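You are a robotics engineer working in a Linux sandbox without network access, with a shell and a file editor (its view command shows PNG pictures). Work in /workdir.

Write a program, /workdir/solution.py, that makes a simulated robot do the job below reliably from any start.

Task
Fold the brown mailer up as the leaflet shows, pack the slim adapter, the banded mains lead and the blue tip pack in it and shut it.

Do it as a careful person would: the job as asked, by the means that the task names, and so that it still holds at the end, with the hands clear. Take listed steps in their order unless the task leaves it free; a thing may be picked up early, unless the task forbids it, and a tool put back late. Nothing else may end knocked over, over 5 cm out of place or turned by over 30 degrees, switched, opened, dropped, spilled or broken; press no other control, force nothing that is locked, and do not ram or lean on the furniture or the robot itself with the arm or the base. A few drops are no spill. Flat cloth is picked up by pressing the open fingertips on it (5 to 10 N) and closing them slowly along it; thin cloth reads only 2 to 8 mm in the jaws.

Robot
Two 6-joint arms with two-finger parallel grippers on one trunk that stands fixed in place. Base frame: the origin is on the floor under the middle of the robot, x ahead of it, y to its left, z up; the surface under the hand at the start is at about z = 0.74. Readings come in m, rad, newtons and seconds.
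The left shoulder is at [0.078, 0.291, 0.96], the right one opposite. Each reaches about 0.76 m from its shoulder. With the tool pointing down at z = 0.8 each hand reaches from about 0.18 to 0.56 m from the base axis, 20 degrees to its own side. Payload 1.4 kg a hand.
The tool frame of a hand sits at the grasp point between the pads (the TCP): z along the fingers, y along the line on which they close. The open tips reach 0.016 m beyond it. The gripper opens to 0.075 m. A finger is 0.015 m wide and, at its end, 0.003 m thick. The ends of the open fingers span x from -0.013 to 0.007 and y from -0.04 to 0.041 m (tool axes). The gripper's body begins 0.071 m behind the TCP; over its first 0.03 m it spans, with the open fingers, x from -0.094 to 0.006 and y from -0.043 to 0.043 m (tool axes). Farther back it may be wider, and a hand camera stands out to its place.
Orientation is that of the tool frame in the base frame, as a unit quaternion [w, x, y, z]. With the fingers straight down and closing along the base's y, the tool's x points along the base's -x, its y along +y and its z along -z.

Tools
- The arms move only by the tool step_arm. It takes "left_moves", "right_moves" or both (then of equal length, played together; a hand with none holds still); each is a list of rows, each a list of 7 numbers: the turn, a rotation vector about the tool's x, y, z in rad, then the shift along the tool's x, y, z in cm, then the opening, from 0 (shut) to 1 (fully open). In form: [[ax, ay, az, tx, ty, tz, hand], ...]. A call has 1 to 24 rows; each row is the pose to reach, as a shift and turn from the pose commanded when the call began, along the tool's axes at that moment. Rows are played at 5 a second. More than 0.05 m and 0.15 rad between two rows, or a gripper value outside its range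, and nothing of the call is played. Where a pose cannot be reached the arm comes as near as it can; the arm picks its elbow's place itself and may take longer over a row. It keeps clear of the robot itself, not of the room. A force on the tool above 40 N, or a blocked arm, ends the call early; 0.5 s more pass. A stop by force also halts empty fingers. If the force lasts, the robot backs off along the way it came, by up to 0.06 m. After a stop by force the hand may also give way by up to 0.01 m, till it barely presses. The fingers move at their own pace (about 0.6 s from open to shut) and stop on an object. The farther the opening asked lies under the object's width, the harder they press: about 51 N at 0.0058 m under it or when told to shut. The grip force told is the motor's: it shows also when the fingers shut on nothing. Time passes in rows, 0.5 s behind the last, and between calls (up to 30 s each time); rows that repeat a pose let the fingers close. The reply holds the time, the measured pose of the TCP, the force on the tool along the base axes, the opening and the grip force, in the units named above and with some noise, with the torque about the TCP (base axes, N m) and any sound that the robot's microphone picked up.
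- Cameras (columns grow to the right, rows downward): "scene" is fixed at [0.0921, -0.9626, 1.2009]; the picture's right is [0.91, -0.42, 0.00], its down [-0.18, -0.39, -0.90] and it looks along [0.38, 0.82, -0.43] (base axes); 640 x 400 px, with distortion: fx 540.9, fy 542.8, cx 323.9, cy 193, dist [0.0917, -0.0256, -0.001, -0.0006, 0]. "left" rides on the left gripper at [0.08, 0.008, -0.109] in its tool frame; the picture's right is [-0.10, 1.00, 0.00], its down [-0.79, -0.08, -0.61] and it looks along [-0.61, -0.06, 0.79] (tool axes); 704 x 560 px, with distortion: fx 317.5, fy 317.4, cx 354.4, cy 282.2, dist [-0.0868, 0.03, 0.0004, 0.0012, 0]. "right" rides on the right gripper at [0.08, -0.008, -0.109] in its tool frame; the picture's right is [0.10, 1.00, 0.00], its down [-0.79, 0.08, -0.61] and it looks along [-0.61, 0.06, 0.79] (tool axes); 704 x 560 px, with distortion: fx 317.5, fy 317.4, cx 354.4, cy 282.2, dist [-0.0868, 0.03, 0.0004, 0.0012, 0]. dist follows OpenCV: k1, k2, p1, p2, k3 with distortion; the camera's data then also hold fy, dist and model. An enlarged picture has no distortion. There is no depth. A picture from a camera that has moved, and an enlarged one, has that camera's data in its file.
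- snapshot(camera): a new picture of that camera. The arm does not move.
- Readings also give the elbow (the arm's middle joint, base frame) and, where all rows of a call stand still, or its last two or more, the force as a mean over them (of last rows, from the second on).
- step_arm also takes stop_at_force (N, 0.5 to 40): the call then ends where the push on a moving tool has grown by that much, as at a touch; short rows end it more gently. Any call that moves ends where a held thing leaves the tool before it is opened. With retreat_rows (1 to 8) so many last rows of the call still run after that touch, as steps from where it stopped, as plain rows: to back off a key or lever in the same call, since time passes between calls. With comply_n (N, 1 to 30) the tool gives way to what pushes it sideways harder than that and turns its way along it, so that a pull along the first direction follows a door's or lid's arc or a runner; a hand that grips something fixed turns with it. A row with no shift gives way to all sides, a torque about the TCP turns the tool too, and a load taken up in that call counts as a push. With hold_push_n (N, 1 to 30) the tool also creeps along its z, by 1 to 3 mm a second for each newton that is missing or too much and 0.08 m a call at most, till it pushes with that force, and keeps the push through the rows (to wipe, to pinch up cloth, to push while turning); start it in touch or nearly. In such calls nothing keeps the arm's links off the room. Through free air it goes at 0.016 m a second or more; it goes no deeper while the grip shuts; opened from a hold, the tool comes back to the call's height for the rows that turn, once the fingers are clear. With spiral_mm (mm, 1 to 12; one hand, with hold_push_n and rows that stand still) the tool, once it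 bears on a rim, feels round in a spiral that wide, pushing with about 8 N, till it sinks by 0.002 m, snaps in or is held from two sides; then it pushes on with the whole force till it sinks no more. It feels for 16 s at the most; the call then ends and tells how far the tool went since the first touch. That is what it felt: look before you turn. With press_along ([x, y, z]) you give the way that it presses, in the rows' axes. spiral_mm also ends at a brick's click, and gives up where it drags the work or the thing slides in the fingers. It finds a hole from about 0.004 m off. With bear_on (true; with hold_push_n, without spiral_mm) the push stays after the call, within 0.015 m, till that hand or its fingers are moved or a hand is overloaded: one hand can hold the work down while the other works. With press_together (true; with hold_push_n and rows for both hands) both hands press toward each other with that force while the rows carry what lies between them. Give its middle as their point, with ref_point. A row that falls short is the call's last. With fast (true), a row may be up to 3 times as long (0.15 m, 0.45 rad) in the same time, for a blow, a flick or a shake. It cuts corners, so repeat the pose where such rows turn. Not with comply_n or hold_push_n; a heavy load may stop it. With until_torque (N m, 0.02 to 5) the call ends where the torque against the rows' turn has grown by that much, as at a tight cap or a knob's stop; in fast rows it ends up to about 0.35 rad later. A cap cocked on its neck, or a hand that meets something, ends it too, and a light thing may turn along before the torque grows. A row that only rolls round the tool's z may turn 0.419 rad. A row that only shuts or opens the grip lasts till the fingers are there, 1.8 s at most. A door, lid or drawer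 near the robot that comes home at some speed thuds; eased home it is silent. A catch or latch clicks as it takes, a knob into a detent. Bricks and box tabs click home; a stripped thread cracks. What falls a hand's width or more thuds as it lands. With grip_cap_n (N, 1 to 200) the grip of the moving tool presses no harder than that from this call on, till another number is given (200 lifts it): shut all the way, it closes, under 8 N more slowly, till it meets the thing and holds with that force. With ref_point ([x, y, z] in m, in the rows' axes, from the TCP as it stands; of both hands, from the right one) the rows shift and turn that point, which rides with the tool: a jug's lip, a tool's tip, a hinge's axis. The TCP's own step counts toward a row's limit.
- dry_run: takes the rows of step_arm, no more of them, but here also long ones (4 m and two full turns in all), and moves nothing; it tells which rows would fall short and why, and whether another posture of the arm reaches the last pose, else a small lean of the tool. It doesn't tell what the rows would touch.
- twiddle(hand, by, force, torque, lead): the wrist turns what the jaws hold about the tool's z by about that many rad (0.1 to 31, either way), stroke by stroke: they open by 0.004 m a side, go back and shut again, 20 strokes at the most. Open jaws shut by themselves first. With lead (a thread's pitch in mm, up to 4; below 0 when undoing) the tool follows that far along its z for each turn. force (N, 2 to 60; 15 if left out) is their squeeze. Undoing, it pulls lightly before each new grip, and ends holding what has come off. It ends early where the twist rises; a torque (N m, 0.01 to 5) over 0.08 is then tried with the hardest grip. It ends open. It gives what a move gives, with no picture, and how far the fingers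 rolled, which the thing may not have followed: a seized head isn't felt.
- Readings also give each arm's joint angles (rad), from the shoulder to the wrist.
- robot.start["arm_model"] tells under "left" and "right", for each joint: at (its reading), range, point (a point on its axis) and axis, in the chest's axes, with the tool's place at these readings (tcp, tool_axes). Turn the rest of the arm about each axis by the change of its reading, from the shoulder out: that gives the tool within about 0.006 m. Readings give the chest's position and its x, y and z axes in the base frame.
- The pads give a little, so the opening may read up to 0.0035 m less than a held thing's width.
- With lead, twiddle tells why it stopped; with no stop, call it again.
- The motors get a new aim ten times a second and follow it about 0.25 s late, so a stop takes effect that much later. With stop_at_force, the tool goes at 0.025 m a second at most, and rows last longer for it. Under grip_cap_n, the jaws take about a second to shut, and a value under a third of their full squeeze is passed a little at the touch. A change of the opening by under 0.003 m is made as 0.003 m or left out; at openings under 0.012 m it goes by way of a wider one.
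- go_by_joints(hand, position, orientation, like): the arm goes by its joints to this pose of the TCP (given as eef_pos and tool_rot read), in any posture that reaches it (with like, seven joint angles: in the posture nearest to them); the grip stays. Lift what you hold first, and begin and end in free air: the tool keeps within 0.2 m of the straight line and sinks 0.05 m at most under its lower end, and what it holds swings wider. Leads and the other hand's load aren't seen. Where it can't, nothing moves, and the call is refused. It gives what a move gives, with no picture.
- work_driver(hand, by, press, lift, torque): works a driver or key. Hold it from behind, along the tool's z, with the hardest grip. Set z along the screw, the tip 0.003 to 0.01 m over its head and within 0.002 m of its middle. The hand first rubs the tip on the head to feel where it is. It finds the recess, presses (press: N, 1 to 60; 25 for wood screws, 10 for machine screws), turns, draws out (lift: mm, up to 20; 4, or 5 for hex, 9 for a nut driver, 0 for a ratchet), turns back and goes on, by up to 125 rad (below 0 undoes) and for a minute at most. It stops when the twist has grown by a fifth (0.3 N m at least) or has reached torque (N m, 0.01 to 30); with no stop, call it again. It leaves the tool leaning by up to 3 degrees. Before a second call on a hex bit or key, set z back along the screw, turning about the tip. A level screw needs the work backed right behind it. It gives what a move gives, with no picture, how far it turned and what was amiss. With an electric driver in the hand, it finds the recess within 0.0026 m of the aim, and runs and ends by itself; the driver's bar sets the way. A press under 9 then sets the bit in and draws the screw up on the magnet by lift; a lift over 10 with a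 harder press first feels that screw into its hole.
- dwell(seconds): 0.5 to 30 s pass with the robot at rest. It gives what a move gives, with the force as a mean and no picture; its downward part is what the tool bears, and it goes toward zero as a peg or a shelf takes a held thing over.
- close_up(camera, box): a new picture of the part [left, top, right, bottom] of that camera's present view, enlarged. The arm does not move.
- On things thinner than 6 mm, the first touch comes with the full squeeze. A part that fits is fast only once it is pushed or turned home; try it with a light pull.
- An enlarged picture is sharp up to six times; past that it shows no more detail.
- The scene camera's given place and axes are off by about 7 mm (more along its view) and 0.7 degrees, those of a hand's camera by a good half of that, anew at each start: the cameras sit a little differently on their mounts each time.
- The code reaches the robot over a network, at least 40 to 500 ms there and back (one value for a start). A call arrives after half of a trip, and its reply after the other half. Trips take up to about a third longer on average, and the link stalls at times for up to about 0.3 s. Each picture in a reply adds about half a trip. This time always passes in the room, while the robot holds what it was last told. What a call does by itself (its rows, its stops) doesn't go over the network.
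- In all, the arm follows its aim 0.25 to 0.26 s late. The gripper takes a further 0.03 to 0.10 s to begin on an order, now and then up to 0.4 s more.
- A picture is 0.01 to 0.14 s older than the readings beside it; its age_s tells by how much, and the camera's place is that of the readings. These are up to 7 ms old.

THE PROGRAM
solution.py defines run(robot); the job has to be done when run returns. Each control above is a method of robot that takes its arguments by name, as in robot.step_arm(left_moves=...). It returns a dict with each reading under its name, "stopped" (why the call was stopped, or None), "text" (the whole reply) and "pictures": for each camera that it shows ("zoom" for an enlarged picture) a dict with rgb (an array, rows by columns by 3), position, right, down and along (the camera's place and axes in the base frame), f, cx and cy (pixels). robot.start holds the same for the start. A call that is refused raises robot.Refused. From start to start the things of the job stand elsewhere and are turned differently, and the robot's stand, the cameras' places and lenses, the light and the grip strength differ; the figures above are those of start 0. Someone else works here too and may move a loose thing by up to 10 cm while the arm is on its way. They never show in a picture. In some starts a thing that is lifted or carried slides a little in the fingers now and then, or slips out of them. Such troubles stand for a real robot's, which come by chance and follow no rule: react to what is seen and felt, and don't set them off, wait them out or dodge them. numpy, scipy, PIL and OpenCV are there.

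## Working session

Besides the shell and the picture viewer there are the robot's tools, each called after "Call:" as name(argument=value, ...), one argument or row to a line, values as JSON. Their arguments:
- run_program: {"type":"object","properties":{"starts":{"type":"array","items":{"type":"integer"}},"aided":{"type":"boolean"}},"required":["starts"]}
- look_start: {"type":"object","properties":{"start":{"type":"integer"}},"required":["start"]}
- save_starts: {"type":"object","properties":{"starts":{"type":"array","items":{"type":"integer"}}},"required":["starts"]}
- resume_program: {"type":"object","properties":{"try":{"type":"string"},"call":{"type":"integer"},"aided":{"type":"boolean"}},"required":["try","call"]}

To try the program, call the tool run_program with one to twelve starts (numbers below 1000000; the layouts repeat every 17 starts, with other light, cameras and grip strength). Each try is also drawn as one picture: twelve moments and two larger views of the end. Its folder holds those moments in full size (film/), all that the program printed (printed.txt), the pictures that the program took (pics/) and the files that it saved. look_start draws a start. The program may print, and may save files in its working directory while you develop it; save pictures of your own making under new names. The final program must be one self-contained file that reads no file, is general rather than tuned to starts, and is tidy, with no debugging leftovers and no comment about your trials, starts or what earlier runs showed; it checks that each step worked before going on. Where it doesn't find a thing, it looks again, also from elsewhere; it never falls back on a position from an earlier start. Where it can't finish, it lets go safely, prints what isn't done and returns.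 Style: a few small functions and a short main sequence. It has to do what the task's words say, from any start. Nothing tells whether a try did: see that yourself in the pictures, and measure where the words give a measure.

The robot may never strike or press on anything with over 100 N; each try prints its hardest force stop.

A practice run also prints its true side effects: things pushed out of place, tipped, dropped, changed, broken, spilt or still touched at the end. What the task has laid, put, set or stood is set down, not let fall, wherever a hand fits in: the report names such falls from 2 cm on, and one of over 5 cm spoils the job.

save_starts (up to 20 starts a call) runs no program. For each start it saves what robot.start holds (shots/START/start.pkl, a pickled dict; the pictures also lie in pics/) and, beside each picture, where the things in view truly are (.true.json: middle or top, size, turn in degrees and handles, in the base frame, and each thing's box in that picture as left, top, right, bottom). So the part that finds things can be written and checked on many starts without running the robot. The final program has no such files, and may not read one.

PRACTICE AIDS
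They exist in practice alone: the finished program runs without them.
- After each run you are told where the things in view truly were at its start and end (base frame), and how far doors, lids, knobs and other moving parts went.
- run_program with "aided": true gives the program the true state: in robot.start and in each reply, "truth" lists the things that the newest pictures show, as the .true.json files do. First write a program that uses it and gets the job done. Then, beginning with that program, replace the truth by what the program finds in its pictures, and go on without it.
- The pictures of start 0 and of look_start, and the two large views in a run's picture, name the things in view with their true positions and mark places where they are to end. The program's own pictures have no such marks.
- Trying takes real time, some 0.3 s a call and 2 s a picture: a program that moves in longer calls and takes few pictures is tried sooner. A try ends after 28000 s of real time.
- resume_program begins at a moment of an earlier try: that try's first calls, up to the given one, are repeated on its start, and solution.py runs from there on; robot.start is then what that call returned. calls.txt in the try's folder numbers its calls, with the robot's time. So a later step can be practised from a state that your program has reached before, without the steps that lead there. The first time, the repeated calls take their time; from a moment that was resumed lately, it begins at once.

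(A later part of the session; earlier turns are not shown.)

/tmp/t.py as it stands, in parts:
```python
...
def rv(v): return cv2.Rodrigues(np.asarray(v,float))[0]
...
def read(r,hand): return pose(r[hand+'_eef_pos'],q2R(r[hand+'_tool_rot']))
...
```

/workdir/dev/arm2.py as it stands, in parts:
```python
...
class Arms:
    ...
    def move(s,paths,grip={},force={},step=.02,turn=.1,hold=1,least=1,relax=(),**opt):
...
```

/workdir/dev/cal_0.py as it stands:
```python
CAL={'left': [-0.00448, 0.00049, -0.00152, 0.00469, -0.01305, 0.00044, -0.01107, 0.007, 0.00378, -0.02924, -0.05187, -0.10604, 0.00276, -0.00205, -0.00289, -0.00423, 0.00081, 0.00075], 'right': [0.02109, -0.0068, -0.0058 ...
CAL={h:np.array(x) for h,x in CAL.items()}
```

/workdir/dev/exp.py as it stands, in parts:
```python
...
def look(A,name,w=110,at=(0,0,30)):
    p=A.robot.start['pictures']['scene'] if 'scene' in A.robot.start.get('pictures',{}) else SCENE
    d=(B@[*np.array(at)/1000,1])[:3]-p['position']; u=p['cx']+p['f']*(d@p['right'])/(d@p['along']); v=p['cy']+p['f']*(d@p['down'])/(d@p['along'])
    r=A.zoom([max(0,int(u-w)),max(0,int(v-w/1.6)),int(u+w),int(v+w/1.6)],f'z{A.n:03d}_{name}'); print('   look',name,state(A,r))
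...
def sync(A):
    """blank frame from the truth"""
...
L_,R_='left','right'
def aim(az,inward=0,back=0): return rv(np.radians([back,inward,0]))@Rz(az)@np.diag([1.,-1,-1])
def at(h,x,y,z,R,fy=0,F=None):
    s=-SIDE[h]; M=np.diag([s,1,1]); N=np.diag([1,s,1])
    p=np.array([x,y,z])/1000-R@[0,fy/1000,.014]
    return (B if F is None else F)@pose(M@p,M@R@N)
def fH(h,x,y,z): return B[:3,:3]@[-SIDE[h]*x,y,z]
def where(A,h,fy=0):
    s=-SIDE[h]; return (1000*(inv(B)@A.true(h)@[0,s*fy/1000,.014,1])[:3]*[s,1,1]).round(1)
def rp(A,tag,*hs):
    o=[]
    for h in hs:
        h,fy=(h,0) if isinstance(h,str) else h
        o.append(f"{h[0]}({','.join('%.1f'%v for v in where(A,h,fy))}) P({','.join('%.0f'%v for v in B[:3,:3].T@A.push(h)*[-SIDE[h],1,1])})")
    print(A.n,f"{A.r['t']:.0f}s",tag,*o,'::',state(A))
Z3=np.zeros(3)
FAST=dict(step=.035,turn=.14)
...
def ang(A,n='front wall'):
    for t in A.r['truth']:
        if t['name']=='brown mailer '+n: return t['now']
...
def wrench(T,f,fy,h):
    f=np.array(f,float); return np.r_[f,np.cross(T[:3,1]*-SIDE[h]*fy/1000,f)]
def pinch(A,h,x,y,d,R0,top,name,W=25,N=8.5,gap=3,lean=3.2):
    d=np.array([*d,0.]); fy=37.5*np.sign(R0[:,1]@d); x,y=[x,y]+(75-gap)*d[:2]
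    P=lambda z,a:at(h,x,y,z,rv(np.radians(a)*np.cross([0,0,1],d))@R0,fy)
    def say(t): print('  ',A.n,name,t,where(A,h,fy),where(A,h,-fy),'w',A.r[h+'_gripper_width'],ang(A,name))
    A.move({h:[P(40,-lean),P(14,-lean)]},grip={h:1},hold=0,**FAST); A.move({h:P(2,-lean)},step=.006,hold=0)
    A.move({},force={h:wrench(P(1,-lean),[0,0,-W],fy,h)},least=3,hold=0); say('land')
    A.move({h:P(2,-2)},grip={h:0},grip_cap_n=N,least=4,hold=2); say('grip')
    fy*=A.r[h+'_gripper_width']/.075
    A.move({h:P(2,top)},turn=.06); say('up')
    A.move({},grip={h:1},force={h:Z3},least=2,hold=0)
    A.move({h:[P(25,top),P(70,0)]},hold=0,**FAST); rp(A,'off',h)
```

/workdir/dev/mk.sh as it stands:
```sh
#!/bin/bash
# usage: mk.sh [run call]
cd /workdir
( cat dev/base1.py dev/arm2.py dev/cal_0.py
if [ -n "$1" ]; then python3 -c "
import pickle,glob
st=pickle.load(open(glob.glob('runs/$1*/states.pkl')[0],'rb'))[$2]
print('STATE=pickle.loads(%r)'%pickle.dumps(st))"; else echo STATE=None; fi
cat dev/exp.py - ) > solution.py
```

Call:
resume_program(
  try="039_start0",
  call=28,
  aided=true,
)

```text
start 0: the program ran to its end; ended at 141 s after 38 calls; force stops 0; side effects: none; picture: runs/040_start0/film.png
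truly, at the start (base frame, m): brown mailer middle [0.366, -0.027, 0.741], turned -78.0 degrees; slim adapter middle [0.411, 0.278, 0.753], turned -7.0 degrees; brown mailer inside top [0.37, -0.026, 0.743], turned -78.0 degrees; banded mains lead middle [0.544, 0.354, 0.749], turned -165.0 degrees; blue tip pack middle [0.369, -0.336, 0.749], turned -59.0 degrees; brown mailer right front ear middle [0.299, -0.173, 0.741], turned to -0.0 degrees (shut 90.0, open 0.0); brown mailer right outer wall middle [0.395, -0.161, 0.741], turned to 0.0 degrees (shut 90.0, open 0.0); brown mailer front wall middle [0.27, -0.047, 0.741], turned to 0.0 degrees (shut 90.0, open 0.0); brown mailer left inner wall middle [0.321, 0.18, 0.741], turned to 0.0 degrees (shut 90.0, open 0.0); brown mailer left wall top middle [0.328, 0.144, 0.741], turned to 0.0 degrees (shut 90.0, open 0.0); brown mailer right wall top middle [0.403, -0.197, 0.741], turned to 0.0 degrees (shut 90.0, open 0.0); brown mailer left outer wall middle [0.336, 0.108, 0.741], turned to 0.0 degrees (shut 90.0, open 0.0); brown mailer left front ear middle [0.244, 0.079, 0.741], turned to -0.0 degrees (shut 90.0, open 0.0); brown mailer right inner wall middle [0.411, -0.233, 0.741], turned to 0.0 degrees (shut 90.0, open 0.0); brown mailer right back ear middle [0.488, -0.132, 0.741], turned to 0.0 degrees (shut 90.0, open 0.0); brown mailer left back ear middle [0.433, 0.12, 0.741], turned to 0.0 degrees (shut 90.0, open 0.0)
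truly, at the end (base frame, m): brown mailer middle [0.385, 0.007, 0.742], turned -90.0 degrees; slim adapter middle [0.338, 0.4, 0.753], turned -7.0 degrees; brown mailer inside top [0.389, 0.007, 0.743], turned -90.0 degrees; banded mains lead middle [0.544, 0.354, 0.749], turned -165.0 degrees; blue tip pack middle [0.369, -0.336, 0.749], turned -59.0 degrees; brown mailer front wall middle [0.287, 0.007, 0.746], turned to 8.4 degrees (shut 90.0, open 0.0); brown mailer right front ear middle [0.288, -0.121, 0.746], turned to 0.1 degrees (shut 90.0, open 0.0); brown mailer left inner wall middle [0.385, 0.218, 0.751], turned to 16.6 degrees (shut 90.0, open 0.0); brown mailer right outer wall middle [0.385, -0.13, 0.742], turned to 0.3 degrees (shut 90.0, open 0.0); brown mailer left wall top middle [0.385, 0.182, 0.742], turned to -0.0 degrees (shut 90.0, open 0.0); brown mailer left front ear middle [0.288, 0.136, 0.746], turned to 0.1 degrees (shut 90.0, open 0.0); brown mailer left outer wall middle [0.385, 0.145, 0.742], turned to 0.0 degrees (shut 90.0, open 0.0); brown mailer right wall top middle [0.385, -0.167, 0.742], turned to -0.9 degrees (shut 90.0, open 0.0); brown mailer right inner wall middle [0.385, -0.203, 0.751], turned to 15.7 degrees (shut 90.0, open 0.0); brown mailer back wall middle [0.483, 0.007, 0.742], turned to -0.1 degrees (shut 90.0, open 0.0); brown mailer right back ear middle [0.481, -0.121, 0.747], turned to 11.6 degrees (shut 90.0, open 0.0)
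truly, parts that move: brown mailer right front ear turns from 90 (shut) to 0 (open) degrees: -0 at the start, -0 to 0.1 on the way, 0.1 at the end; brown mailer right outer wall turns from 90 (shut) to 0 (open) degrees: 0 at the start, -0.1 to 0.3 on the way, 0.3 at the end; brown mailer front wall turns from 90 (shut) to 0 (open) degrees: 0 at the start, 0 to 31.8 on the way, 8.4 at the end; brown mailer left inner wall turns from 90 (shut) to 0 (open) degrees: 0 at the start, 0 to 44.4 on the way, 16.6 at the end; brown mailer left wall top turns from 90 (shut) to 0 (open) degrees: 0 at the start, -0.6 to 0.5 on the way, -0 at the end; brown mailer right wall top turns from 90 (shut) to 0 (open) degrees: 0 at the start, -1 to 0.6 on the way, -0.9 at the end; brown mailer left outer wall turns from 90 (shut) to 0 (open) degrees: 0 at the start, -0.1 to 0.1 on the way, 0 at the end; brown mailer left front ear turns from 90 (shut) to 0 (open) degrees: -0 at the start, -0 to 0.1 on the way, 0.1 at the end
   B [0.387, -0.002, 0.742] -89.4
   31 right inner wall land [173.6  -7.3  -4.1] [248.6  -7.7  -6.6] w 0.074 -0.0
   32 right inner wall grip [172.1  -6.2  -2.8] [247.1  -6.1  -4.6] w 0.0692 1.1
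   33 right inner wall up [173.2  -2.4  -3.3] [224.5  -1.7  43.1] w 0.0614 45.2
35 74s off r(211.7,1.3,69.8) P(-1,0,-1) :: box 1,-0,2 y-89 t0 | Rin 16 | Rtop -1 | Ltop 0
   38 right back ear land [87.7 77.1 -8.7] [162.7  77.2 -11.1] w 0.0747 0.2
   NOTE 39 ['stopped in row 6 (right hand): the arm was blocked (hand on something outside); the commanded pose is now the measured one']
STOPPED stopped in row 6 (right hand): the arm was blocked (hand on something outside); the commanded pose is now the measured one
   39 right back ear grip [87.6 86.9  3. ] [162.6  86.7   1.2] w 0.0697 1.3
   40 right back ear up [86.3 81.  -7.3] [142.3  82.3  34.2] w 0.0543 39.2
42 90s off r(130.1,82.8,58.0) P(-1,-0,3) :: box -5,-2,2 y-89 t0 | RBear 11 | Rtop -1 | Rin 16 | Ltop 0
   B [0.385, 0.003, 0.742] -89.2
   46 left inner wall land [183.9 -10.2  -2.5] [258.9 -11.8  -3.7] w 0.0746 0.1
   47 left inner wall grip [178.8  -9.   -1.6] [253.7 -10.7  -2.9] w 0.0644 0.8
   48 left inner wall up [177.1  -6.7   1.7] [224.5  -7.2  45.2] w 0.0625 44.4
50 108s off l(216.9,-3.8,64.7) P(-2,1,1) :: box -2,0,2 y-89 t0 | Lin 17 | Rin 16 | Rtop -1 | RBear 12
   53 left back ear land [103.9  73.3  -5. ] [178.9  72.1  -5.4] w 0.0749 0.1
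   54 left back ear grip [98.1 73.9 -4.9] [173.1  72.8  -5.5] w 0.0603 0.1
   55 left back ear up [100.  79.  -1.] [147.   80.2  36.7] w 0.0564 40.7
57 123s off l(134.2,85.1,59.2) P(-2,-0,2) :: box -3,0,2 y-90 t0 | LBear 15 | Lin 17 | Rin 16 | Rtop -1
   B [0.385, 0.006, 0.742] -89.7
   NOTE 61 ["right hand out of reach, approached as far as the arm can: row 3 (row 3: the arm would meet the robot's body; short by 0.035 m and 0.122 rad)"]
   61 front wall land [ 46.6 -77.6  -2.3] [  47.6 -152.6   -2.3] w 0.075 0.0
   NOTE 62 ["right hand out of reach, approached as far as the arm can: row 1 (row 1: the arm would meet the robot's body; short by 0.006 m and 0.035 rad)"]
   62 front wall grip [ 46.4 -74.3  -2. ] [  47.2 -149.3   -2.9] w 0.0632 0.1
   63 front wall up [ 47.7 -69.    1.1] [  48.4 -123.7   32.8] w 0.0608 31.8
65 140s off r(31.3,-92.1,81.8) P(3,0,-3) :: box -1,0,2 y-90 t0 | F 8 | Lin 17 | Rtop -1 | Rin 16 | RBear 12
   look pinched box -1,0,2 y-90 t0 | F 8 | Lin 17 | Rtop -1 | Rin 16 | RBear 12
   B [0.385, 0.007, 0.742] -90.0
```

```bash
cd /workdir; python3 - <<'EOF'
s=open('dev/exp.py').read()
s=s[:s.index('def pinch(')]+'''def pinch(A,h,x,y,d,R0,top,name,W=16,N=5.5,gap=3,lean=3,fwd=0):
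    d=np.array([*d,0.]); fy=37.5*np.sign(R0[:,1]@d); x,y=[x,y]+(75-gap)*d[:2]
    P=lambda z,a:at(h,x,y,z,rv(np.radians(a)*np.cross([0,0,1],d))@R0,fy)
    def say(t): print('  ',A.n,name,t,where(A,h,fy),where(A,h,-fy),'w',A.r[h+'_gripper_width'],A.r[h+'_gripper_force'],ang(A,name))
    A.move({h:[P(40,-lean),P(14,-lean)]},grip={h:1},hold=0,**FAST); A.move({h:P(0,-lean)},step=.006,hold=1); say('touch')
    A.move({},force={h:wrench(P(1,-lean),fH(h,*(fwd*d-[0,0,W])),fy,h)},least=3,hold=0); say('land')
    A.move({h:P(0,-2)},grip={h:0},grip_cap_n=N,least=4,hold=2); say('grip')
    fy*=A.r[h+'_gripper_width']/.075
    A.move({h:P(0,top)},turn=.06); say('up')
    A.move({},grip={h:1},force={h:Z3},least=2,hold=0)
    A.move({h:[P(25,top),P(70,0)]},hold=0,**FAST); rp(A,'off',(h,fy))
'''
open('dev/exp.py','w').write(s)
EOF
dev/mk.sh 039 28 <<'EOF'
def main(A):
    park=lambda h:at(h,230,-60,130,aim(-45,10,10))
    for h in (R_,L_):
        pinch(A,h,244.3,0,(-1,0),aim(-90,0,10),40,h+' inner wall')
        pinch(A,h,160,90,(-1,0),aim(-90,0,22),34,h+' back ear')
        A.move({h:park(h)},**FAST); sync(A)
    pinch(A,R_,60,-132,(0,1),aim(0,8,0),33,'front wall',W=20,N=8.5,fwd=3); look(A,'pinched'); sync(A)
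EOF
```

```text
(no output)
```

Call:
resume_program(
  try="039_start0",
  call=28,
  aided=true,
)

```text
start 0: the program ran to its end; ended at 140 s after 38 calls; force stops 0; side effects: none; picture: runs/041_start0/film.png
truly, at the start (base frame, m): brown mailer middle [0.366, -0.027, 0.741], turned -78.0 degrees; slim adapter middle [0.411, 0.278, 0.753], turned -7.0 degrees; brown mailer inside top [0.37, -0.026, 0.743], turned -78.0 degrees; banded mains lead middle [0.544, 0.354, 0.749], turned -165.0 degrees; blue tip pack middle [0.369, -0.336, 0.749], turned -59.0 degrees; brown mailer right front ear middle [0.299, -0.173, 0.741], turned to -0.0 degrees (shut 90.0, open 0.0); brown mailer right outer wall middle [0.395, -0.161, 0.741], turned to 0.0 degrees (shut 90.0, open 0.0); brown mailer front wall middle [0.27, -0.047, 0.741], turned to 0.0 degrees (shut 90.0, open 0.0); brown mailer left inner wall middle [0.321, 0.18, 0.741], turned to 0.0 degrees (shut 90.0, open 0.0); brown mailer left wall top middle [0.328, 0.144, 0.741], turned to 0.0 degrees (shut 90.0, open 0.0); brown mailer right wall top middle [0.403, -0.197, 0.741], turned to 0.0 degrees (shut 90.0, open 0.0); brown mailer left outer wall middle [0.336, 0.108, 0.741], turned to 0.0 degrees (shut 90.0, open 0.0); brown mailer left front ear middle [0.244, 0.079, 0.741], turned to -0.0 degrees (shut 90.0, open 0.0); brown mailer right inner wall middle [0.411, -0.233, 0.741], turned to 0.0 degrees (shut 90.0, open 0.0); brown mailer right back ear middle [0.488, -0.132, 0.741], turned to 0.0 degrees (shut 90.0, open 0.0); brown mailer left back ear middle [0.433, 0.12, 0.741], turned to 0.0 degrees (shut 90.0, open 0.0)
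truly, at the end (base frame, m): brown mailer middle [0.385, 0.0, 0.742], turned -89.0 degrees; slim adapter middle [0.338, 0.4, 0.753], turned -7.0 degrees; brown mailer inside top [0.389, 0.0, 0.743], turned -89.0 degrees; banded mains lead middle [0.544, 0.354, 0.749], turned -165.0 degrees; blue tip pack middle [0.369, -0.336, 0.749], turned -59.0 degrees; brown mailer front wall middle [0.288, -0.001, 0.748], turned to 11.4 degrees (shut 90.0, open 0.0); brown mailer right front ear middle [0.291, -0.13, 0.748], turned to 0.0 degrees (shut 90.0, open 0.0); brown mailer right outer wall middle [0.387, -0.137, 0.742], turned to 0.1 degrees (shut 90.0, open 0.0); brown mailer left inner wall middle [0.383, 0.21, 0.751], turned to 16.4 degrees (shut 90.0, open 0.0); brown mailer right wall top middle [0.387, -0.175, 0.742], turned to -1.0 degrees (shut 90.0, open 0.0); brown mailer left wall top middle [0.383, 0.175, 0.742], turned to -1.0 degrees (shut 90.0, open 0.0); brown mailer left front ear middle [0.288, 0.128, 0.748], turned to 0.1 degrees (shut 90.0, open 0.0); brown mailer left outer wall middle [0.384, 0.137, 0.742], turned to 0.1 degrees (shut 90.0, open 0.0); brown mailer right inner wall middle [0.388, -0.211, 0.748], turned to 12.7 degrees (shut 90.0, open 0.0); brown mailer right back ear middle [0.483, -0.127, 0.746], turned to 9.6 degrees (shut 90.0, open 0.0); brown mailer back wall middle [0.483, 0.001, 0.742], turned to -0.1 degrees (shut 90.0, open 0.0)
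truly, parts that move: brown mailer right front ear turns from 90 (shut) to 0 (open) degrees: -0 at the start, -0 to 0.1 on the way, 0 at the end; brown mailer right outer wall turns from 90 (shut) to 0 (open) degrees: 0 at the start, -0.1 to 0.2 on the way, 0.1 at the end; brown mailer front wall turns from 90 (shut) to 0 (open) degrees: 0 at the start, 0 to 35.7 on the way, 11.4 at the end; brown mailer left inner wall turns from 90 (shut) to 0 (open) degrees: 0 at the start, 0 to 43.1 on the way, 16.4 at the end; brown mailer left wall top turns from 90 (shut) to 0 (open) degrees: 0 at the start, -1 to 0.9 on the way, -1 at the end; brown mailer right wall top turns from 90 (shut) to 0 (open) degrees: 0 at the start, -1.1 to 3.7 on the way, -1 at the end; brown mailer left outer wall turns from 90 (shut) to 0 (open) degrees: 0 at the start, -0.1 to 0.3 on the way, 0.1 at the end; brown mailer left front ear turns from 90 (shut) to 0 (open) degrees: -0 at the start, -0 to 0.1 on the way, 0.1 at the end
   B [0.387, -0.002, 0.742] -89.4
   30 right inner wall touch [173.6   1.6   1.8] [248.5   0.6  -1.8] w 0.0746 0.1 -0.0
   31 right inner wall land [173.7  -0.6  -1.6] [248.7  -1.2  -4.4] w 0.0742 0.1 -0.0
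   32 right inner wall grip [172.2  -2.8  -1.3] [247.1  -3.1  -3.7] w 0.0702 7.4 0.2
   33 right inner wall up [172.3  -0.9  -2. ] [225.8  -0.7  43.4] w 0.0621 6.9 39.1
35 74s off r(178.7,1.7,67.0) P(-1,-0,1) :: box -0,0,2 y-89 t0 | Rin 13 | Rtop -1
   37 right back ear touch [85.5 89.6  3.8] [160.4  89.6  -0.4] w 0.0749 0.0 0.2
   38 right back ear land [86.1 85.4 -2. ] [161.1  85.4  -4.6] w 0.0747 0.1 0.2
   39 right back ear grip [85.8 84.8 -1.9] [160.8  84.8  -4.3] w 0.0724 3.4 0.3
   40 right back ear up [86.9 80.2 -8. ] [146.5  81.7  33.1] w 0.0449 0.1 7.6
42 89s off r(95.2,91.1,67.4) P(-1,0,-1) :: box -3,0,2 y-89 t0 | RBear 9 | Rtop -1 | Rin 13
   B [0.387, 0.001, 0.742] -89.2
   45 left inner wall touch [173.1  -1.2   4.5] [248.   -1.5   1. ] w 0.0745 0.0 -0.0
   46 left inner wall land [174.3  -1.5   2.6] [249.3  -2.3   0.3] w 0.074 0.1 -0.0
   47 left inner wall grip [175.6  -2.1   2.5] [250.6  -2.7   1.7] w 0.066 10.3 1.6
   48 left inner wall up [176.6  -4.2   2.4] [226.2  -3.1  45.9] w 0.0617 6.7 43.1
50 107s off l(178.8,-0.7,69.6) P(-1,0,-1) :: box -1,-1,2 y-89 t0 | Lin 16 | Ltop -1 | Rin 13 | Rtop -1 | RBear 9
   52 left back ear touch [89.5 88.   5.4] [164.5  87.5   2.3] w 0.0747 0.0 0.1
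   53 left back ear land [90.9 86.   2.6] [165.9  85.7   0.9] w 0.0746 0.0 0.1
   54 left back ear grip [90.  85.1  2. ] [165.   84.7   0.6] w 0.0693 8.7 0.1
   55 left back ear up [91.4 84.9  0.5] [148.2  85.6  40.2] w 0.0562 2.8 35.9
57 121s off l(94.4,88.6,68.0) P(-1,1,-2) :: box 1,-1,2 y-89 t0 | LBear 12 | Ltop -1 | Lin 16 | Rin 13 | Rtop -1
   B [0.386, 0.0, 0.742] -89.2
   60 front wall touch [ 58.2 -60.4   3.1] [  58.5 -135.3   -0.9] w 0.0747 0.0 0.0
   61 front wall land [ 58.  -63.8  -0.1] [  58.  -138.7   -2.7] w 0.0745 0.1 0.0
   62 front wall grip [ 59.4 -66.1  -1.5] [  59.4 -141.1   -2.6] w 0.0663 11.9 0.3
   63 front wall up [ 61.9 -63.9  -0.8] [  61.2 -119.1   35.9] w 0.064 10.6 35.7
65 139s off r(60.6,-64.1,67.6) P(-0,1,1) :: box -0,-1,2 y-89 t0 | F 11 | Lin 16 | Ltop -1 | Rtop -1 | Rin 13 | RBear 10
   look pinched box -0,-1,2 y-89 t0 | F 11 | Lin 16 | Rtop -1 | Ltop -1 | Rin 13 | RBear 10
   B [0.385, 0.0, 0.742] -89.4
```

```bash
cd /workdir; ls; ls dev; ls runs | tail -5; cat dev/mk.sh; wc -l dev/*.py
```

```text
dev
pics
runs
shots
solution.py
start0
a.txt
arm1.py
arm2.py
b.txt
base0.py
base1.py
cal0.pkl
cal0.py
cal1.py
cal2.py
cal_0.py
cam.py
exp.py
fit0.py
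fr.py
geo.py
kfit.py
kin0.py
lay.py
mean.npy
mk.sh
mont.py
pnp.py
showmean.py
t1.py
t2.py
t3.py
tops.py
037_start0
038_start0
039_start0
040_start0
041_start0
#!/bin/bash
# usage: mk.sh [run call]
cd /workdir
( cat dev/base1.py dev/arm2.py dev/cal_0.py
if [ -n "$1" ]; then python3 -c "
import pickle,glob
st=pickle.load(open(glob.glob('runs/$1*/states.pkl')[0],'rb'))[$2]
print('STATE=pickle.loads(%r)'%pickle.dumps(st))"; else echo STATE=None; fi
cat dev/exp.py - ) > solution.py
   44 dev/arm1.py
   92 dev/arm2.py
   13 dev/base0.py
   49 dev/base1.py
   22 dev/cal0.py
   23 dev/cal1.py
   14 dev/cal2.py
    2 dev/cal_0.py
   26 dev/cam.py
  108 dev/exp.py
   74 dev/fit0.py
   21 dev/fr.py
  135 dev/geo.py
   15 dev/kfit.py
   15 dev/kin0.py
   17 dev/lay.py
   14 dev/mont.py
   10 dev/pnp.py
    8 dev/showmean.py
   19 dev/t1.py
   26 dev/t2.py
    8 dev/t3.py
   21 dev/tops.py
  776 total
```

```bash
cd /workdir; cat dev/base1.py dev/arm2.py dev/cal_0.py dev/exp.py
```

```text
import time, pickle
import numpy as np
import cv2
from scipy.spatial.transform import Rotation as Rot
from PIL import Image
np.set_printoptions(precision=4,suppress=True,linewidth=200)
def q2R(q): return Rot.from_quat([q[1],q[2],q[3],q[0]]).as_matrix()
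def R2q(R):
    q=Rot.from_matrix(R).as_quat(); return [float(q[3]),float(q[0]),float(q[1]),float(q[2])]
def rv(v): return cv2.Rodrigues(np.asarray(v,float))[0]
def logR(R): return Rot.from_matrix(R).as_rotvec()
DOWN=np.diag([-1.,1,-1])
def Rz(d): return rv([0,0,np.radians(d)])
def Ry(d): return rv([0,np.radians(d),0])
def Rx(d): return rv([np.radians(d),0,0])
def pose(p=(0,0,0),R=np.eye(3)):
    T=np.eye(4); T[:3,:3]=R; T[:3,3]=p; return T
inv=np.linalg.inv
SIDE={'left':1,'right':-1}
LO=np.array([-2.58,-1.535,.035,-1.535,.035,-2.059]); HI=np.array([3.01,2.059,3.054,1.535,3.106,2.059])
def fk(hand,q,frames=False):
    s=SIDE[hand]
    T1=pose([.06,.3*s,.96],rv([0,0,-s*q[0]]))
    T2=T1@pose([.02,0,0],rv([0,q[1],0]))
    T3=T2@pose([0,0,.264],rv([0,q[2]-np.pi/2,0]))
    T4=T3@pose([.245,0,.06],rv([0,q[3]-np.pi/2,0]))
    T5=T4@pose([0,0,-.074],rv([s*(q[4]-np.pi/2),0,0]))
    T6=T5@pose([0,0,0],rv([0,0,s*q[5]]))
    T=T6@pose([-.044,0,-.1663],DOWN)
    return [T1,T2,T3,T4,T5,T6,T] if frames else T
def ik(hand,T):
    s=SIDE[hand]
    w=T[:3,:3]@[-.044,0,-.1663]+T[:3,3]-[.06,.3*s,.96]
    az=np.arctan2(w[1],w[0]); A=rv([0,0,-az]); w=A@w; R=A@T[:3,:3]; z=R[:,2]
    side=np.arcsin(np.clip(z[1],-1,1)); pitch=np.arctan2(-z[0],-z[2])
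    x,h=w[0]-.02+.074*np.sin(pitch),w[2]+.074*np.cos(pitch)
    L1,L2=.264,np.hypot(.245,.06); d=np.hypot(x,h)
    c=(d*d-L1*L1-L2*L2)/(2*L1*L2)
    if abs(c)>1: return None
    e=np.arccos(c); q2=np.arctan2(x,h)-np.arctan2(L2*np.sin(e),L1+L2*np.cos(e))
    q3=e+np.arctan2(.06,.245); q4=pitch+np.pi-q2-q3
    M=(rv([0,pitch,0])@rv([side,0,0])).T@R@DOWN
    return np.array([-s*az,q2,q3,q4,np.pi/2+s*side,s*np.arctan2(M[1,0],M[0,0])])
def margin(hand,T):
    q=ik(hand,T)
    if q is None: return -9
    return min((q-LO).min(),(HI-q).min(),q[2]-.24)
def joints(r,hand): return np.delete(np.array(r[hand+'_joint angles'],float),2)
def read(r,hand): return pose(r[hand+'_eef_pos'],q2R(r[hand+'_tool_rot']))
def delta(x): return pose(x[:3],rv(x[3:6]))
def lerp(A,B,t):
    return pose(A[:3,3]+t*(B[:3,3]-A[:3,3]),A[:3,:3]@rv(t*logR(A[:3,:3].T@B[:3,:3])))
FR=np.array([.0073,.0078,.008,.020,.020,.015]); FL=np.array([0,.0023,.0023,.006,0,0]); BIAS=np.array([0,-.0025,-.0045,0,0,0]); KP=np.array([80,80,80,10,10,10.])
TIP=np.array([0,0,.014,1])
def jac(h,q):
    F=fk(h,q,True); s=SIDE[h]; p=(F[6]@TIP)[:3]
    ax=[-s*F[0][:3,2],F[1][:3,1],F[2][:3,1],F[3][:3,1],s*F[4][:3,0],s*F[5][:3,2]]
    return np.array([[*np.cross(a,p-T[:3,3]),*a] for a,T in zip(ax,F)]).T
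def six(f): return np.r_[f,0,0,0][:6]
def friction(h,q,F):
    T=fk(h,q,True); load=np.zeros(6)
    for k,c,m in((1,[0,0,.132,1],1.2),(2,[.13,0,.06,1],1.),(3,[.04,0,-.05,1],.4),(6,[-.03,0,-.11,1],.9)):
        for j in range(1,min(k,3)+1): load[j]+=np.cross((T[k]@c)[:3]-T[j][:3,3],[0,0,9.81*m])@T[j][:3,1]
    return FR+FL*np.abs(load+jac(h,q).T@F)
class Arms:
    def __init__(s,robot,cal,state=None):
        s.robot=robot; s.r=robot.start; s.cal=cal
        s.cmd={h:read(s.r,h) for h in SIDE}; s.grip={h:min(1.,s.r[h+'_gripper_width']/.075) for h in SIDE}
        s.goal={h:s.true(h) for h in SIDE}; s.dir={h:np.zeros(6) for h in SIDE}; s.force={h:np.zeros(6) for h in SIDE}
        s.log=[]; s.trace=[]; s.n=0; s.states={}
        if state: s.cmd,s.grip,s.goal,s.dir,s.n=state[:5]
        if state and len(state)>5: s.force={h:six(f) for h,f in state[5].items()}
    def base(s,h):
        o=pose([.06,.3*SIDE[h],.96]); return o@delta(s.cal[h][:6])@inv(o)
    def q(s,h): return ik(h,read(s.r,h))
    def true(s,h): return s.base(h)@fk(h,s.q(h)+s.cal[h][6:12])
    def solve(s,h,T):
        q=ik(h,inv(s.base(h))@T); return None if q is None else q-s.cal[h][6:12]
    def push(s,h):
        """force that the tip exerts, from the joints' deflection"""
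        q=s.q(h); fr=friction(h,q,s.force[h]); tau=KP*(ik(h,s.cmd[h])-q-BIAS-.5*fr*s.dir[h]); w=1/(KP*fr)
        return np.linalg.lstsq(jac(h,q)[:3].T*w[:,None],tau*w,rcond=None)[0]
    def call(s,name,**k):
        r=getattr(s.robot,name)(**k); s.n+=1
        if 'left_eef_pos' in r:
            s.r=r
            ex=[l for l in r['text'].split('\n') if not any(w in l[:32] for w in ('eef_pos','tool_rot','contact_force','mean force','ft_torque','gripper_','joint angles','_elbow','chest ','joints allow','stops so far')) and not l.startswith('t: ')]
            if ex: print('   NOTE',s.n,ex)
        s.mark(); return r
    def mark(s): s.states[s.n]=(dict(s.cmd),dict(s.grip),dict(s.goal),dict(s.dir),s.n,dict(s.force))
    def move(s,paths,grip={},force={},step=.02,turn=.1,hold=1,least=1,relax=(),**opt):
        paths={h:(p if isinstance(p,list) else [p]) for h,p in paths.items()}
        N=max([len(p) for p in paths.values()]+[1])
        for h in {*force,*grip,*relax}-set(paths): paths[h]=[s.goal[h]]
        paths={h:p+p[-1:]*(N-len(p)) for h,p in paths.items()}
        goals=[]; prev=dict(s.goal)
        for i in range(N):
            n=least
            for h in paths:
                D=inv(prev[h])@paths[h][i]
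                n=max(n,int(np.ceil(np.linalg.norm((D@TIP-TIP)[:3])/step)),int(np.ceil(np.linalg.norm(logR(D[:3,:3]))/turn)))
            o=pose(TIP[:3])
            goals+=[{h:lerp(prev[h]@o,paths[h][i]@o,(k+1)/n)@inv(o) for h in paths} for k in range(n)]
            prev.update({h:paths[h][i] for h in paths})
        rows=[]; cmd=dict(s.cmd); dr=dict(s.dir); qp={h:s.solve(h,s.goal[h]) for h in paths}
        for i,goal in enumerate(goals):
            new={}; m=1; t=(i+1)/len(goals); F={h:s.force[h]*(1-t)+t*six(force.get(h,s.force[h])) for h in paths}
            for h in paths:
                q=s.solve(h,goal[h])
                if q is None or (q<LO).any() or (q>HI).any(): raise RuntimeError(f'unreachable {h} {i} {q} {goal[h][:3,3]}')
                dr[h]=s.dir[h]*(1-t) if h in relax else np.clip(dr[h]+(q-qp[h])/.003,-1,1); qp[h]=q
                new[h]=fk(h,np.clip(q+BIAS+friction(h,q,F[h])*dr[h]+jac(h,q).T@F[h]/KP,LO,HI)); D=inv(cmd[h])@new[h]
                m=max(m,int(np.ceil(np.linalg.norm(D[:3,3])/.048)),int(np.ceil(np.linalg.norm(logR(D[:3,:3]))/.145)))
            for j in range(m): rows.append(({h:lerp(cmd[h],new[h],(j+1)/m) for h in paths},goal,dict(dr),F))
            cmd.update(new)
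        rows+=[rows[-1]]*hold
        s.grip.update(grip)
        for a in range(0,len(rows),24):
            k={}; part=rows[a:a+24]
            for h in paths:
                Ci=inv(s.cmd[h]); k[h+'_moves']=[[*map(float,logR((Ci@c[0][h])[:3,:3])),*map(float,100*(Ci@c[0][h])[:3,3]),float(s.grip[h])] for c in part]
            r=s.call('step_arm',**k,**opt)
            for a_,b_ in zip((s.cmd,s.goal,s.dir,s.force),part[-1]): a_.update(b_)
            if r['stopped']:
                print('STOPPED',r['stopped'])
                for h in paths: s.cmd[h]=read(r,h); s.goal[h]=s.true(h)
            s.mark(); s.trace.append((s.n,dict(s.cmd),{k:v for k,v in r.items() if k not in('pictures','text')}))
            if r['stopped']: break
        return r
    def dry(s,paths):
        k={}
        for h,P in paths.items():
            Ci=inv(s.cmd[h]); k[h+'_moves']=[[*map(float,logR((Ci@c)[:3,:3])),*map(float,100*(Ci@c)[:3,3]),float(s.grip[h])] for c in P]
        return s.call('dry_run',**k)['text']
    def snap(s,cam,tag=''):
        r=s.call('snapshot',camera=cam); p=r['pictures'][cam]
        s.log.append(dict(tag=tag,cam=cam,pic=p,r={k:v for k,v in s.r.items() if k not in('pictures','text','arm_model')},cmd=dict(s.cmd),truth=r.get('truth')))
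        return r
    def zoom(s,box,name,cam='scene'):
        r=s.call('close_up',camera=cam,box=box); Image.fromarray(r['pictures']['zoom']['rgb']).save(name+'.png'); return r
    def save(s): pickle.dump(s.trace,open('trace.pkl','wb')); pickle.dump(s.log,open('log.pkl','wb')); pickle.dump(s.states,open('states.pkl','wb'))
CAL={'left': [-0.00448, 0.00049, -0.00152, 0.00469, -0.01305, 0.00044, -0.01107, 0.007, 0.00378, -0.02924, -0.05187, -0.10604, 0.00276, -0.00205, -0.00289, -0.00423, 0.00081, 0.00075], 'right': [0.02109, -0.0068, -0.00582, 0.00425, -0.01785, 0.00027, 0.00663, 0.02163, 0.0017, 0.08874, -0.00409, 0.05954, 0.0012, 0.00137, -0.00134, 0.00372, 0.00176, 0.00168]}
CAL={h:np.array(x) for h,x in CAL.items()}
B=pose([.366,-.027,.740],Rz(-78))
def ori(az,lean=0,toward=0):
    """camera side at azimuth az; tool points `lean` degrees from straight down toward azimuth `toward`"""
    return Rz(toward)@Ry(-lean)@Rz(az-toward)@np.diag([1.,-1,-1])
def tip(x,y,z,R,off=(0,0,.014)):
    return B@pose(np.array([x,y,z])/1000-R@off,R)
SH={'brown mailer ':'','right ':'R','left ':'L','front ':'F','back ':'B','outer wall':'out','inner wall':'in','wall top':'top','lid wing':'wing',' wall':'','wall':'',' ':''}
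def fB(*f): return B[:3,:3]@f
def state(A,r=None):
    r=r or A.r; out=[]
    for t in r.get('truth',[]):
        n=t['name']
        if n=='brown mailer':
            c=inv(B)@[*t['centre'],1]; out.insert(0,f"box {c[0]*1000:.0f},{c[1]*1000:.0f},{c[2]*1000:.0f} y{t['yaw']:.0f} t{t['tilt']}")
        elif 'now' in t and abs(t['now'])>.4:
            for a,b in SH.items(): n=n.replace(a,b)
            out.append(f"{n} {t['now']:.0f}")
    return ' | '.join(out)
def tippos(A,h,off=(0,0,.014)): return (1000*(inv(B)@A.true(h)@[*off,1])[:3]).round(1)
def rep(A,tag,*hs): print(A.n,tag,*[f"{h[0]}({','.join('%.1f'%v for v in tippos(A,h))}) P({','.join('%.1f'%v for v in B[:3,:3].T@A.push(h))})" for h in hs],'::',state(A))
def look(A,name,w=110,at=(0,0,30)):
    p=A.robot.start['pictures']['scene'] if 'scene' in A.robot.start.get('pictures',{}) else SCENE
    d=(B@[*np.array(at)/1000,1])[:3]-p['position']; u=p['cx']+p['f']*(d@p['right'])/(d@p['along']); v=p['cy']+p['f']*(d@p['down'])/(d@p['along'])
    r=A.zoom([max(0,int(u-w)),max(0,int(v-w/1.6)),int(u+w),int(v+w/1.6)],f'z{A.n:03d}_{name}'); print('   look',name,state(A,r))
SCENE={'position':np.array([0.0921,-0.9626,1.2009]),'right':np.array([0.9055,-0.4243,0.]),'down':np.array([-0.1833,-0.3911,-0.9019]),'along':np.array([0.3827,0.8167,-0.4319]),'f':540.9,'cx':323.9,'cy':193.0}
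def sync(A):
    """blank frame from the truth"""
    global B
    T={t['name']:t for t in A.r['truth']}; m=T['brown mailer']; yaw=np.radians(m['yaw'])
    for a,b in [('left outer wall','right outer wall')]:
        a,b='brown mailer '+a,'brown mailer '+b
        if a in T and b in T:
            d=np.array(T[b]['pivot'])-T[a]['pivot']; yaw=np.arctan2(d[1],d[0])
    B=pose([*m['centre'][:2],.740],rv([0,0,yaw])); print('   B',m['centre'],np.degrees(yaw).round(1))
def run(robot):
    A=Arms(robot,CAL,STATE)
    try:
        sync(A); main(A)
    finally: A.save()
L_,R_='left','right'
def aim(az,inward=0,back=0): return rv(np.radians([back,inward,0]))@Rz(az)@np.diag([1.,-1,-1])
def at(h,x,y,z,R,fy=0,F=None):
    s=-SIDE[h]; M=np.diag([s,1,1]); N=np.diag([1,s,1])
    p=np.array([x,y,z])/1000-R@[0,fy/1000,.014]
    return (B if F is None else F)@pose(M@p,M@R@N)
def fH(h,x,y,z): return B[:3,:3]@[-SIDE[h]*x,y,z]
def where(A,h,fy=0):
    s=-SIDE[h]; return (1000*(inv(B)@A.true(h)@[0,s*fy/1000,.014,1])[:3]*[s,1,1]).round(1)
def rp(A,tag,*hs):
    o=[]
    for h in hs:
        h,fy=(h,0) if isinstance(h,str) else h
        o.append(f"{h[0]}({','.join('%.1f'%v for v in where(A,h,fy))}) P({','.join('%.0f'%v for v in B[:3,:3].T@A.push(h)*[-SIDE[h],1,1])})")
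    print(A.n,f"{A.r['t']:.0f}s",tag,*o,'::',state(A))
Z3=np.zeros(3)
FAST=dict(step=.035,turn=.14)
def press(A,h,x,y,R,n,fy=0,z=3):
    A.move({h:at(h,x,y,z+14,R,fy)},hold=0,**FAST)
    A.move({h:at(h,x,y,z-2,R,fy)},step=.006,hold=0)
    A.move({},force={h:[0,0,-n]},least=3,hold=0)
def unpress(A,h,up=40):
    A.move({},force={h:Z3},relax=[h],hold=0,least=2)
    A.move({h:pose([0,0,up/1000])@A.goal[h]},hold=0)
def trick(A,h,x,y,d,R,fy,L,top,holder=None,N=11,D=7,tries=3,skew=0,name='front wall',step=.006):
    """edge point x,y; d inward unit; L lever; top = angle"""
    d=np.array(d,float); e=d+skew*np.array([-d[1],d[0]]); P=lambda s,z:at(h,x+s*d[0],y+s*d[1],z,R,fy); F=lambda n,z:fH(h,n*e[0],n*e[1],z)
    hold=A.force[holder][:3].copy(); S=lambda:((where(A,h,fy)[:2]-[x,y])@d).round(1); Z=lambda:where(A,h,fy)[2]
    for k in range(tries):
        A.move({h:P(-5,12)},grip={h:1},hold=0,**FAST); A.move({h:P(-5,-3)},step=.006); o=['land',S(),Z()]
        A.move({h:P(0,-3)},force={h:F(N,-D),holder:hold-F(N*.3,0)},relax=[h],least=4); o+=['seat',S(),Z()]
        A.move({},force={h:F(6,0)},least=2,hold=0); o+=['unl',S(),Z()]
        s0,z0=S(),Z(); t=np.radians(top)*np.array([.25,.6,1])
        A.move({h:[P(L*(1-np.cos(a)),z0+L*np.sin(a)) for a in t]},step=step); o+=['lift',S(),Z(),'ang',ang(A,name)]
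        rad=np.hypot(L-S()+s0,Z()-z0); print(A.n,name,*o,'dr',(rad-L).round(1),state(A).split('|')[0])
        A.move({h:P(-10,z0+L*np.sin(t[-1]))},force={h:Z3,holder:hold},least=3,hold=0)
        if rad>L-8: return True
def arcB(th,r,x=72,off=6):
    t=np.radians(th); return x,64+r*np.cos(t)+off*np.sin(t),1.5+r*np.sin(t)-off*np.cos(t)
def mount(h):
    s=SIDE[h]; R=np.array([[-.0975*s,.9952,0],[-.787,-.077*s,-.612],[-.609,-.0597*s,.791]]).T; u,_,vt=np.linalg.svd(R); return pose([.08,.008*s,-.109],u@vt)
def tipzoom(A,h,fy,name,w=50,x=.003):
    Y=(inv(mount(h))@[x,-SIDE[h]*fy/1000,.014,1])[:3]; u=354+317*Y[0]/Y[2]; v=282+317*Y[1]/Y[2]
    A.zoom([int(u-w),int(v-w*.8),int(u+w),int(v+w*.8)],f'z{A.n:03d}_{name}',h)
def ang(A,n='front wall'):
    for t in A.r['truth']:
        if t['name']=='brown mailer '+n: return t['now']
def slow(A,h,x,y,d,o,fy,L,g,name,zs,n1=6,skew=0,step=.003):
    d=np.array(d,float); e=d+skew*np.array([-d[1],d[0]]); P=lambda s,z:at(h,x+s*d[0],y+s*d[1],z,o,fy); F=lambda n,z:fH(h,n*e[0],n*e[1],z); hold=A.force[g][:3].copy()
    A.move({h:P(-5,12)},grip={h:1},hold=0,**FAST); A.move({h:P(-5,-3)},step=.006)
    A.move({h:P(0,-3)},force={h:F(11,-7),g:hold-F(3,0)},relax=[h],least=4)
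    A.move({},force={h:F(n1,0)},least=2); rp(A,'unl',(h,fy))
    for z in zs:
        A.move({h:P(L-np.sqrt(L*L-z*z),z)},step=step); rp(A,f'z{z}',(h,fy)); print('      F',A.r[h+'_contact_force'])
        if ang(A,name)<1 and z>4: break
    A.move({h:P(-10,z)},force={h:Z3,g:hold},least=3); rp(A,'free',(h,fy))
def wrench(T,f,fy,h):
    f=np.array(f,float); return np.r_[f,np.cross(T[:3,1]*-SIDE[h]*fy/1000,f)]
def pinch(A,h,x,y,d,R0,top,name,W=16,N=5.5,gap=3,lean=3,fwd=0):
    d=np.array([*d,0.]); fy=37.5*np.sign(R0[:,1]@d); x,y=[x,y]+(75-gap)*d[:2]
    P=lambda z,a:at(h,x,y,z,rv(np.radians(a)*np.cross([0,0,1],d))@R0,fy)
    def say(t): print('  ',A.n,name,t,where(A,h,fy),where(A,h,-fy),'w',A.r[h+'_gripper_width'],A.r[h+'_gripper_force'],ang(A,name))
    A.move({h:[P(40,-lean),P(14,-lean)]},grip={h:1},hold=0,**FAST); A.move({h:P(0,-lean)},step=.006,hold=1); say('touch')
    A.move({},force={h:wrench(P(1,-lean),fH(h,*(fwd*d-[0,0,W])),fy,h)},least=3,hold=0); say('land')
    A.move({h:P(0,-2)},grip={h:0},grip_cap_n=N,least=4,hold=2); say('grip')
    fy*=A.r[h+'_gripper_width']/.075
    A.move({h:P(0,top)},turn=.06); say('up')
    A.move({},grip={h:1},force={h:Z3},least=2,hold=0)
    A.move({h:[P(25,top),P(70,0)]},hold=0,**FAST); rp(A,'off',(h,fy))
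```

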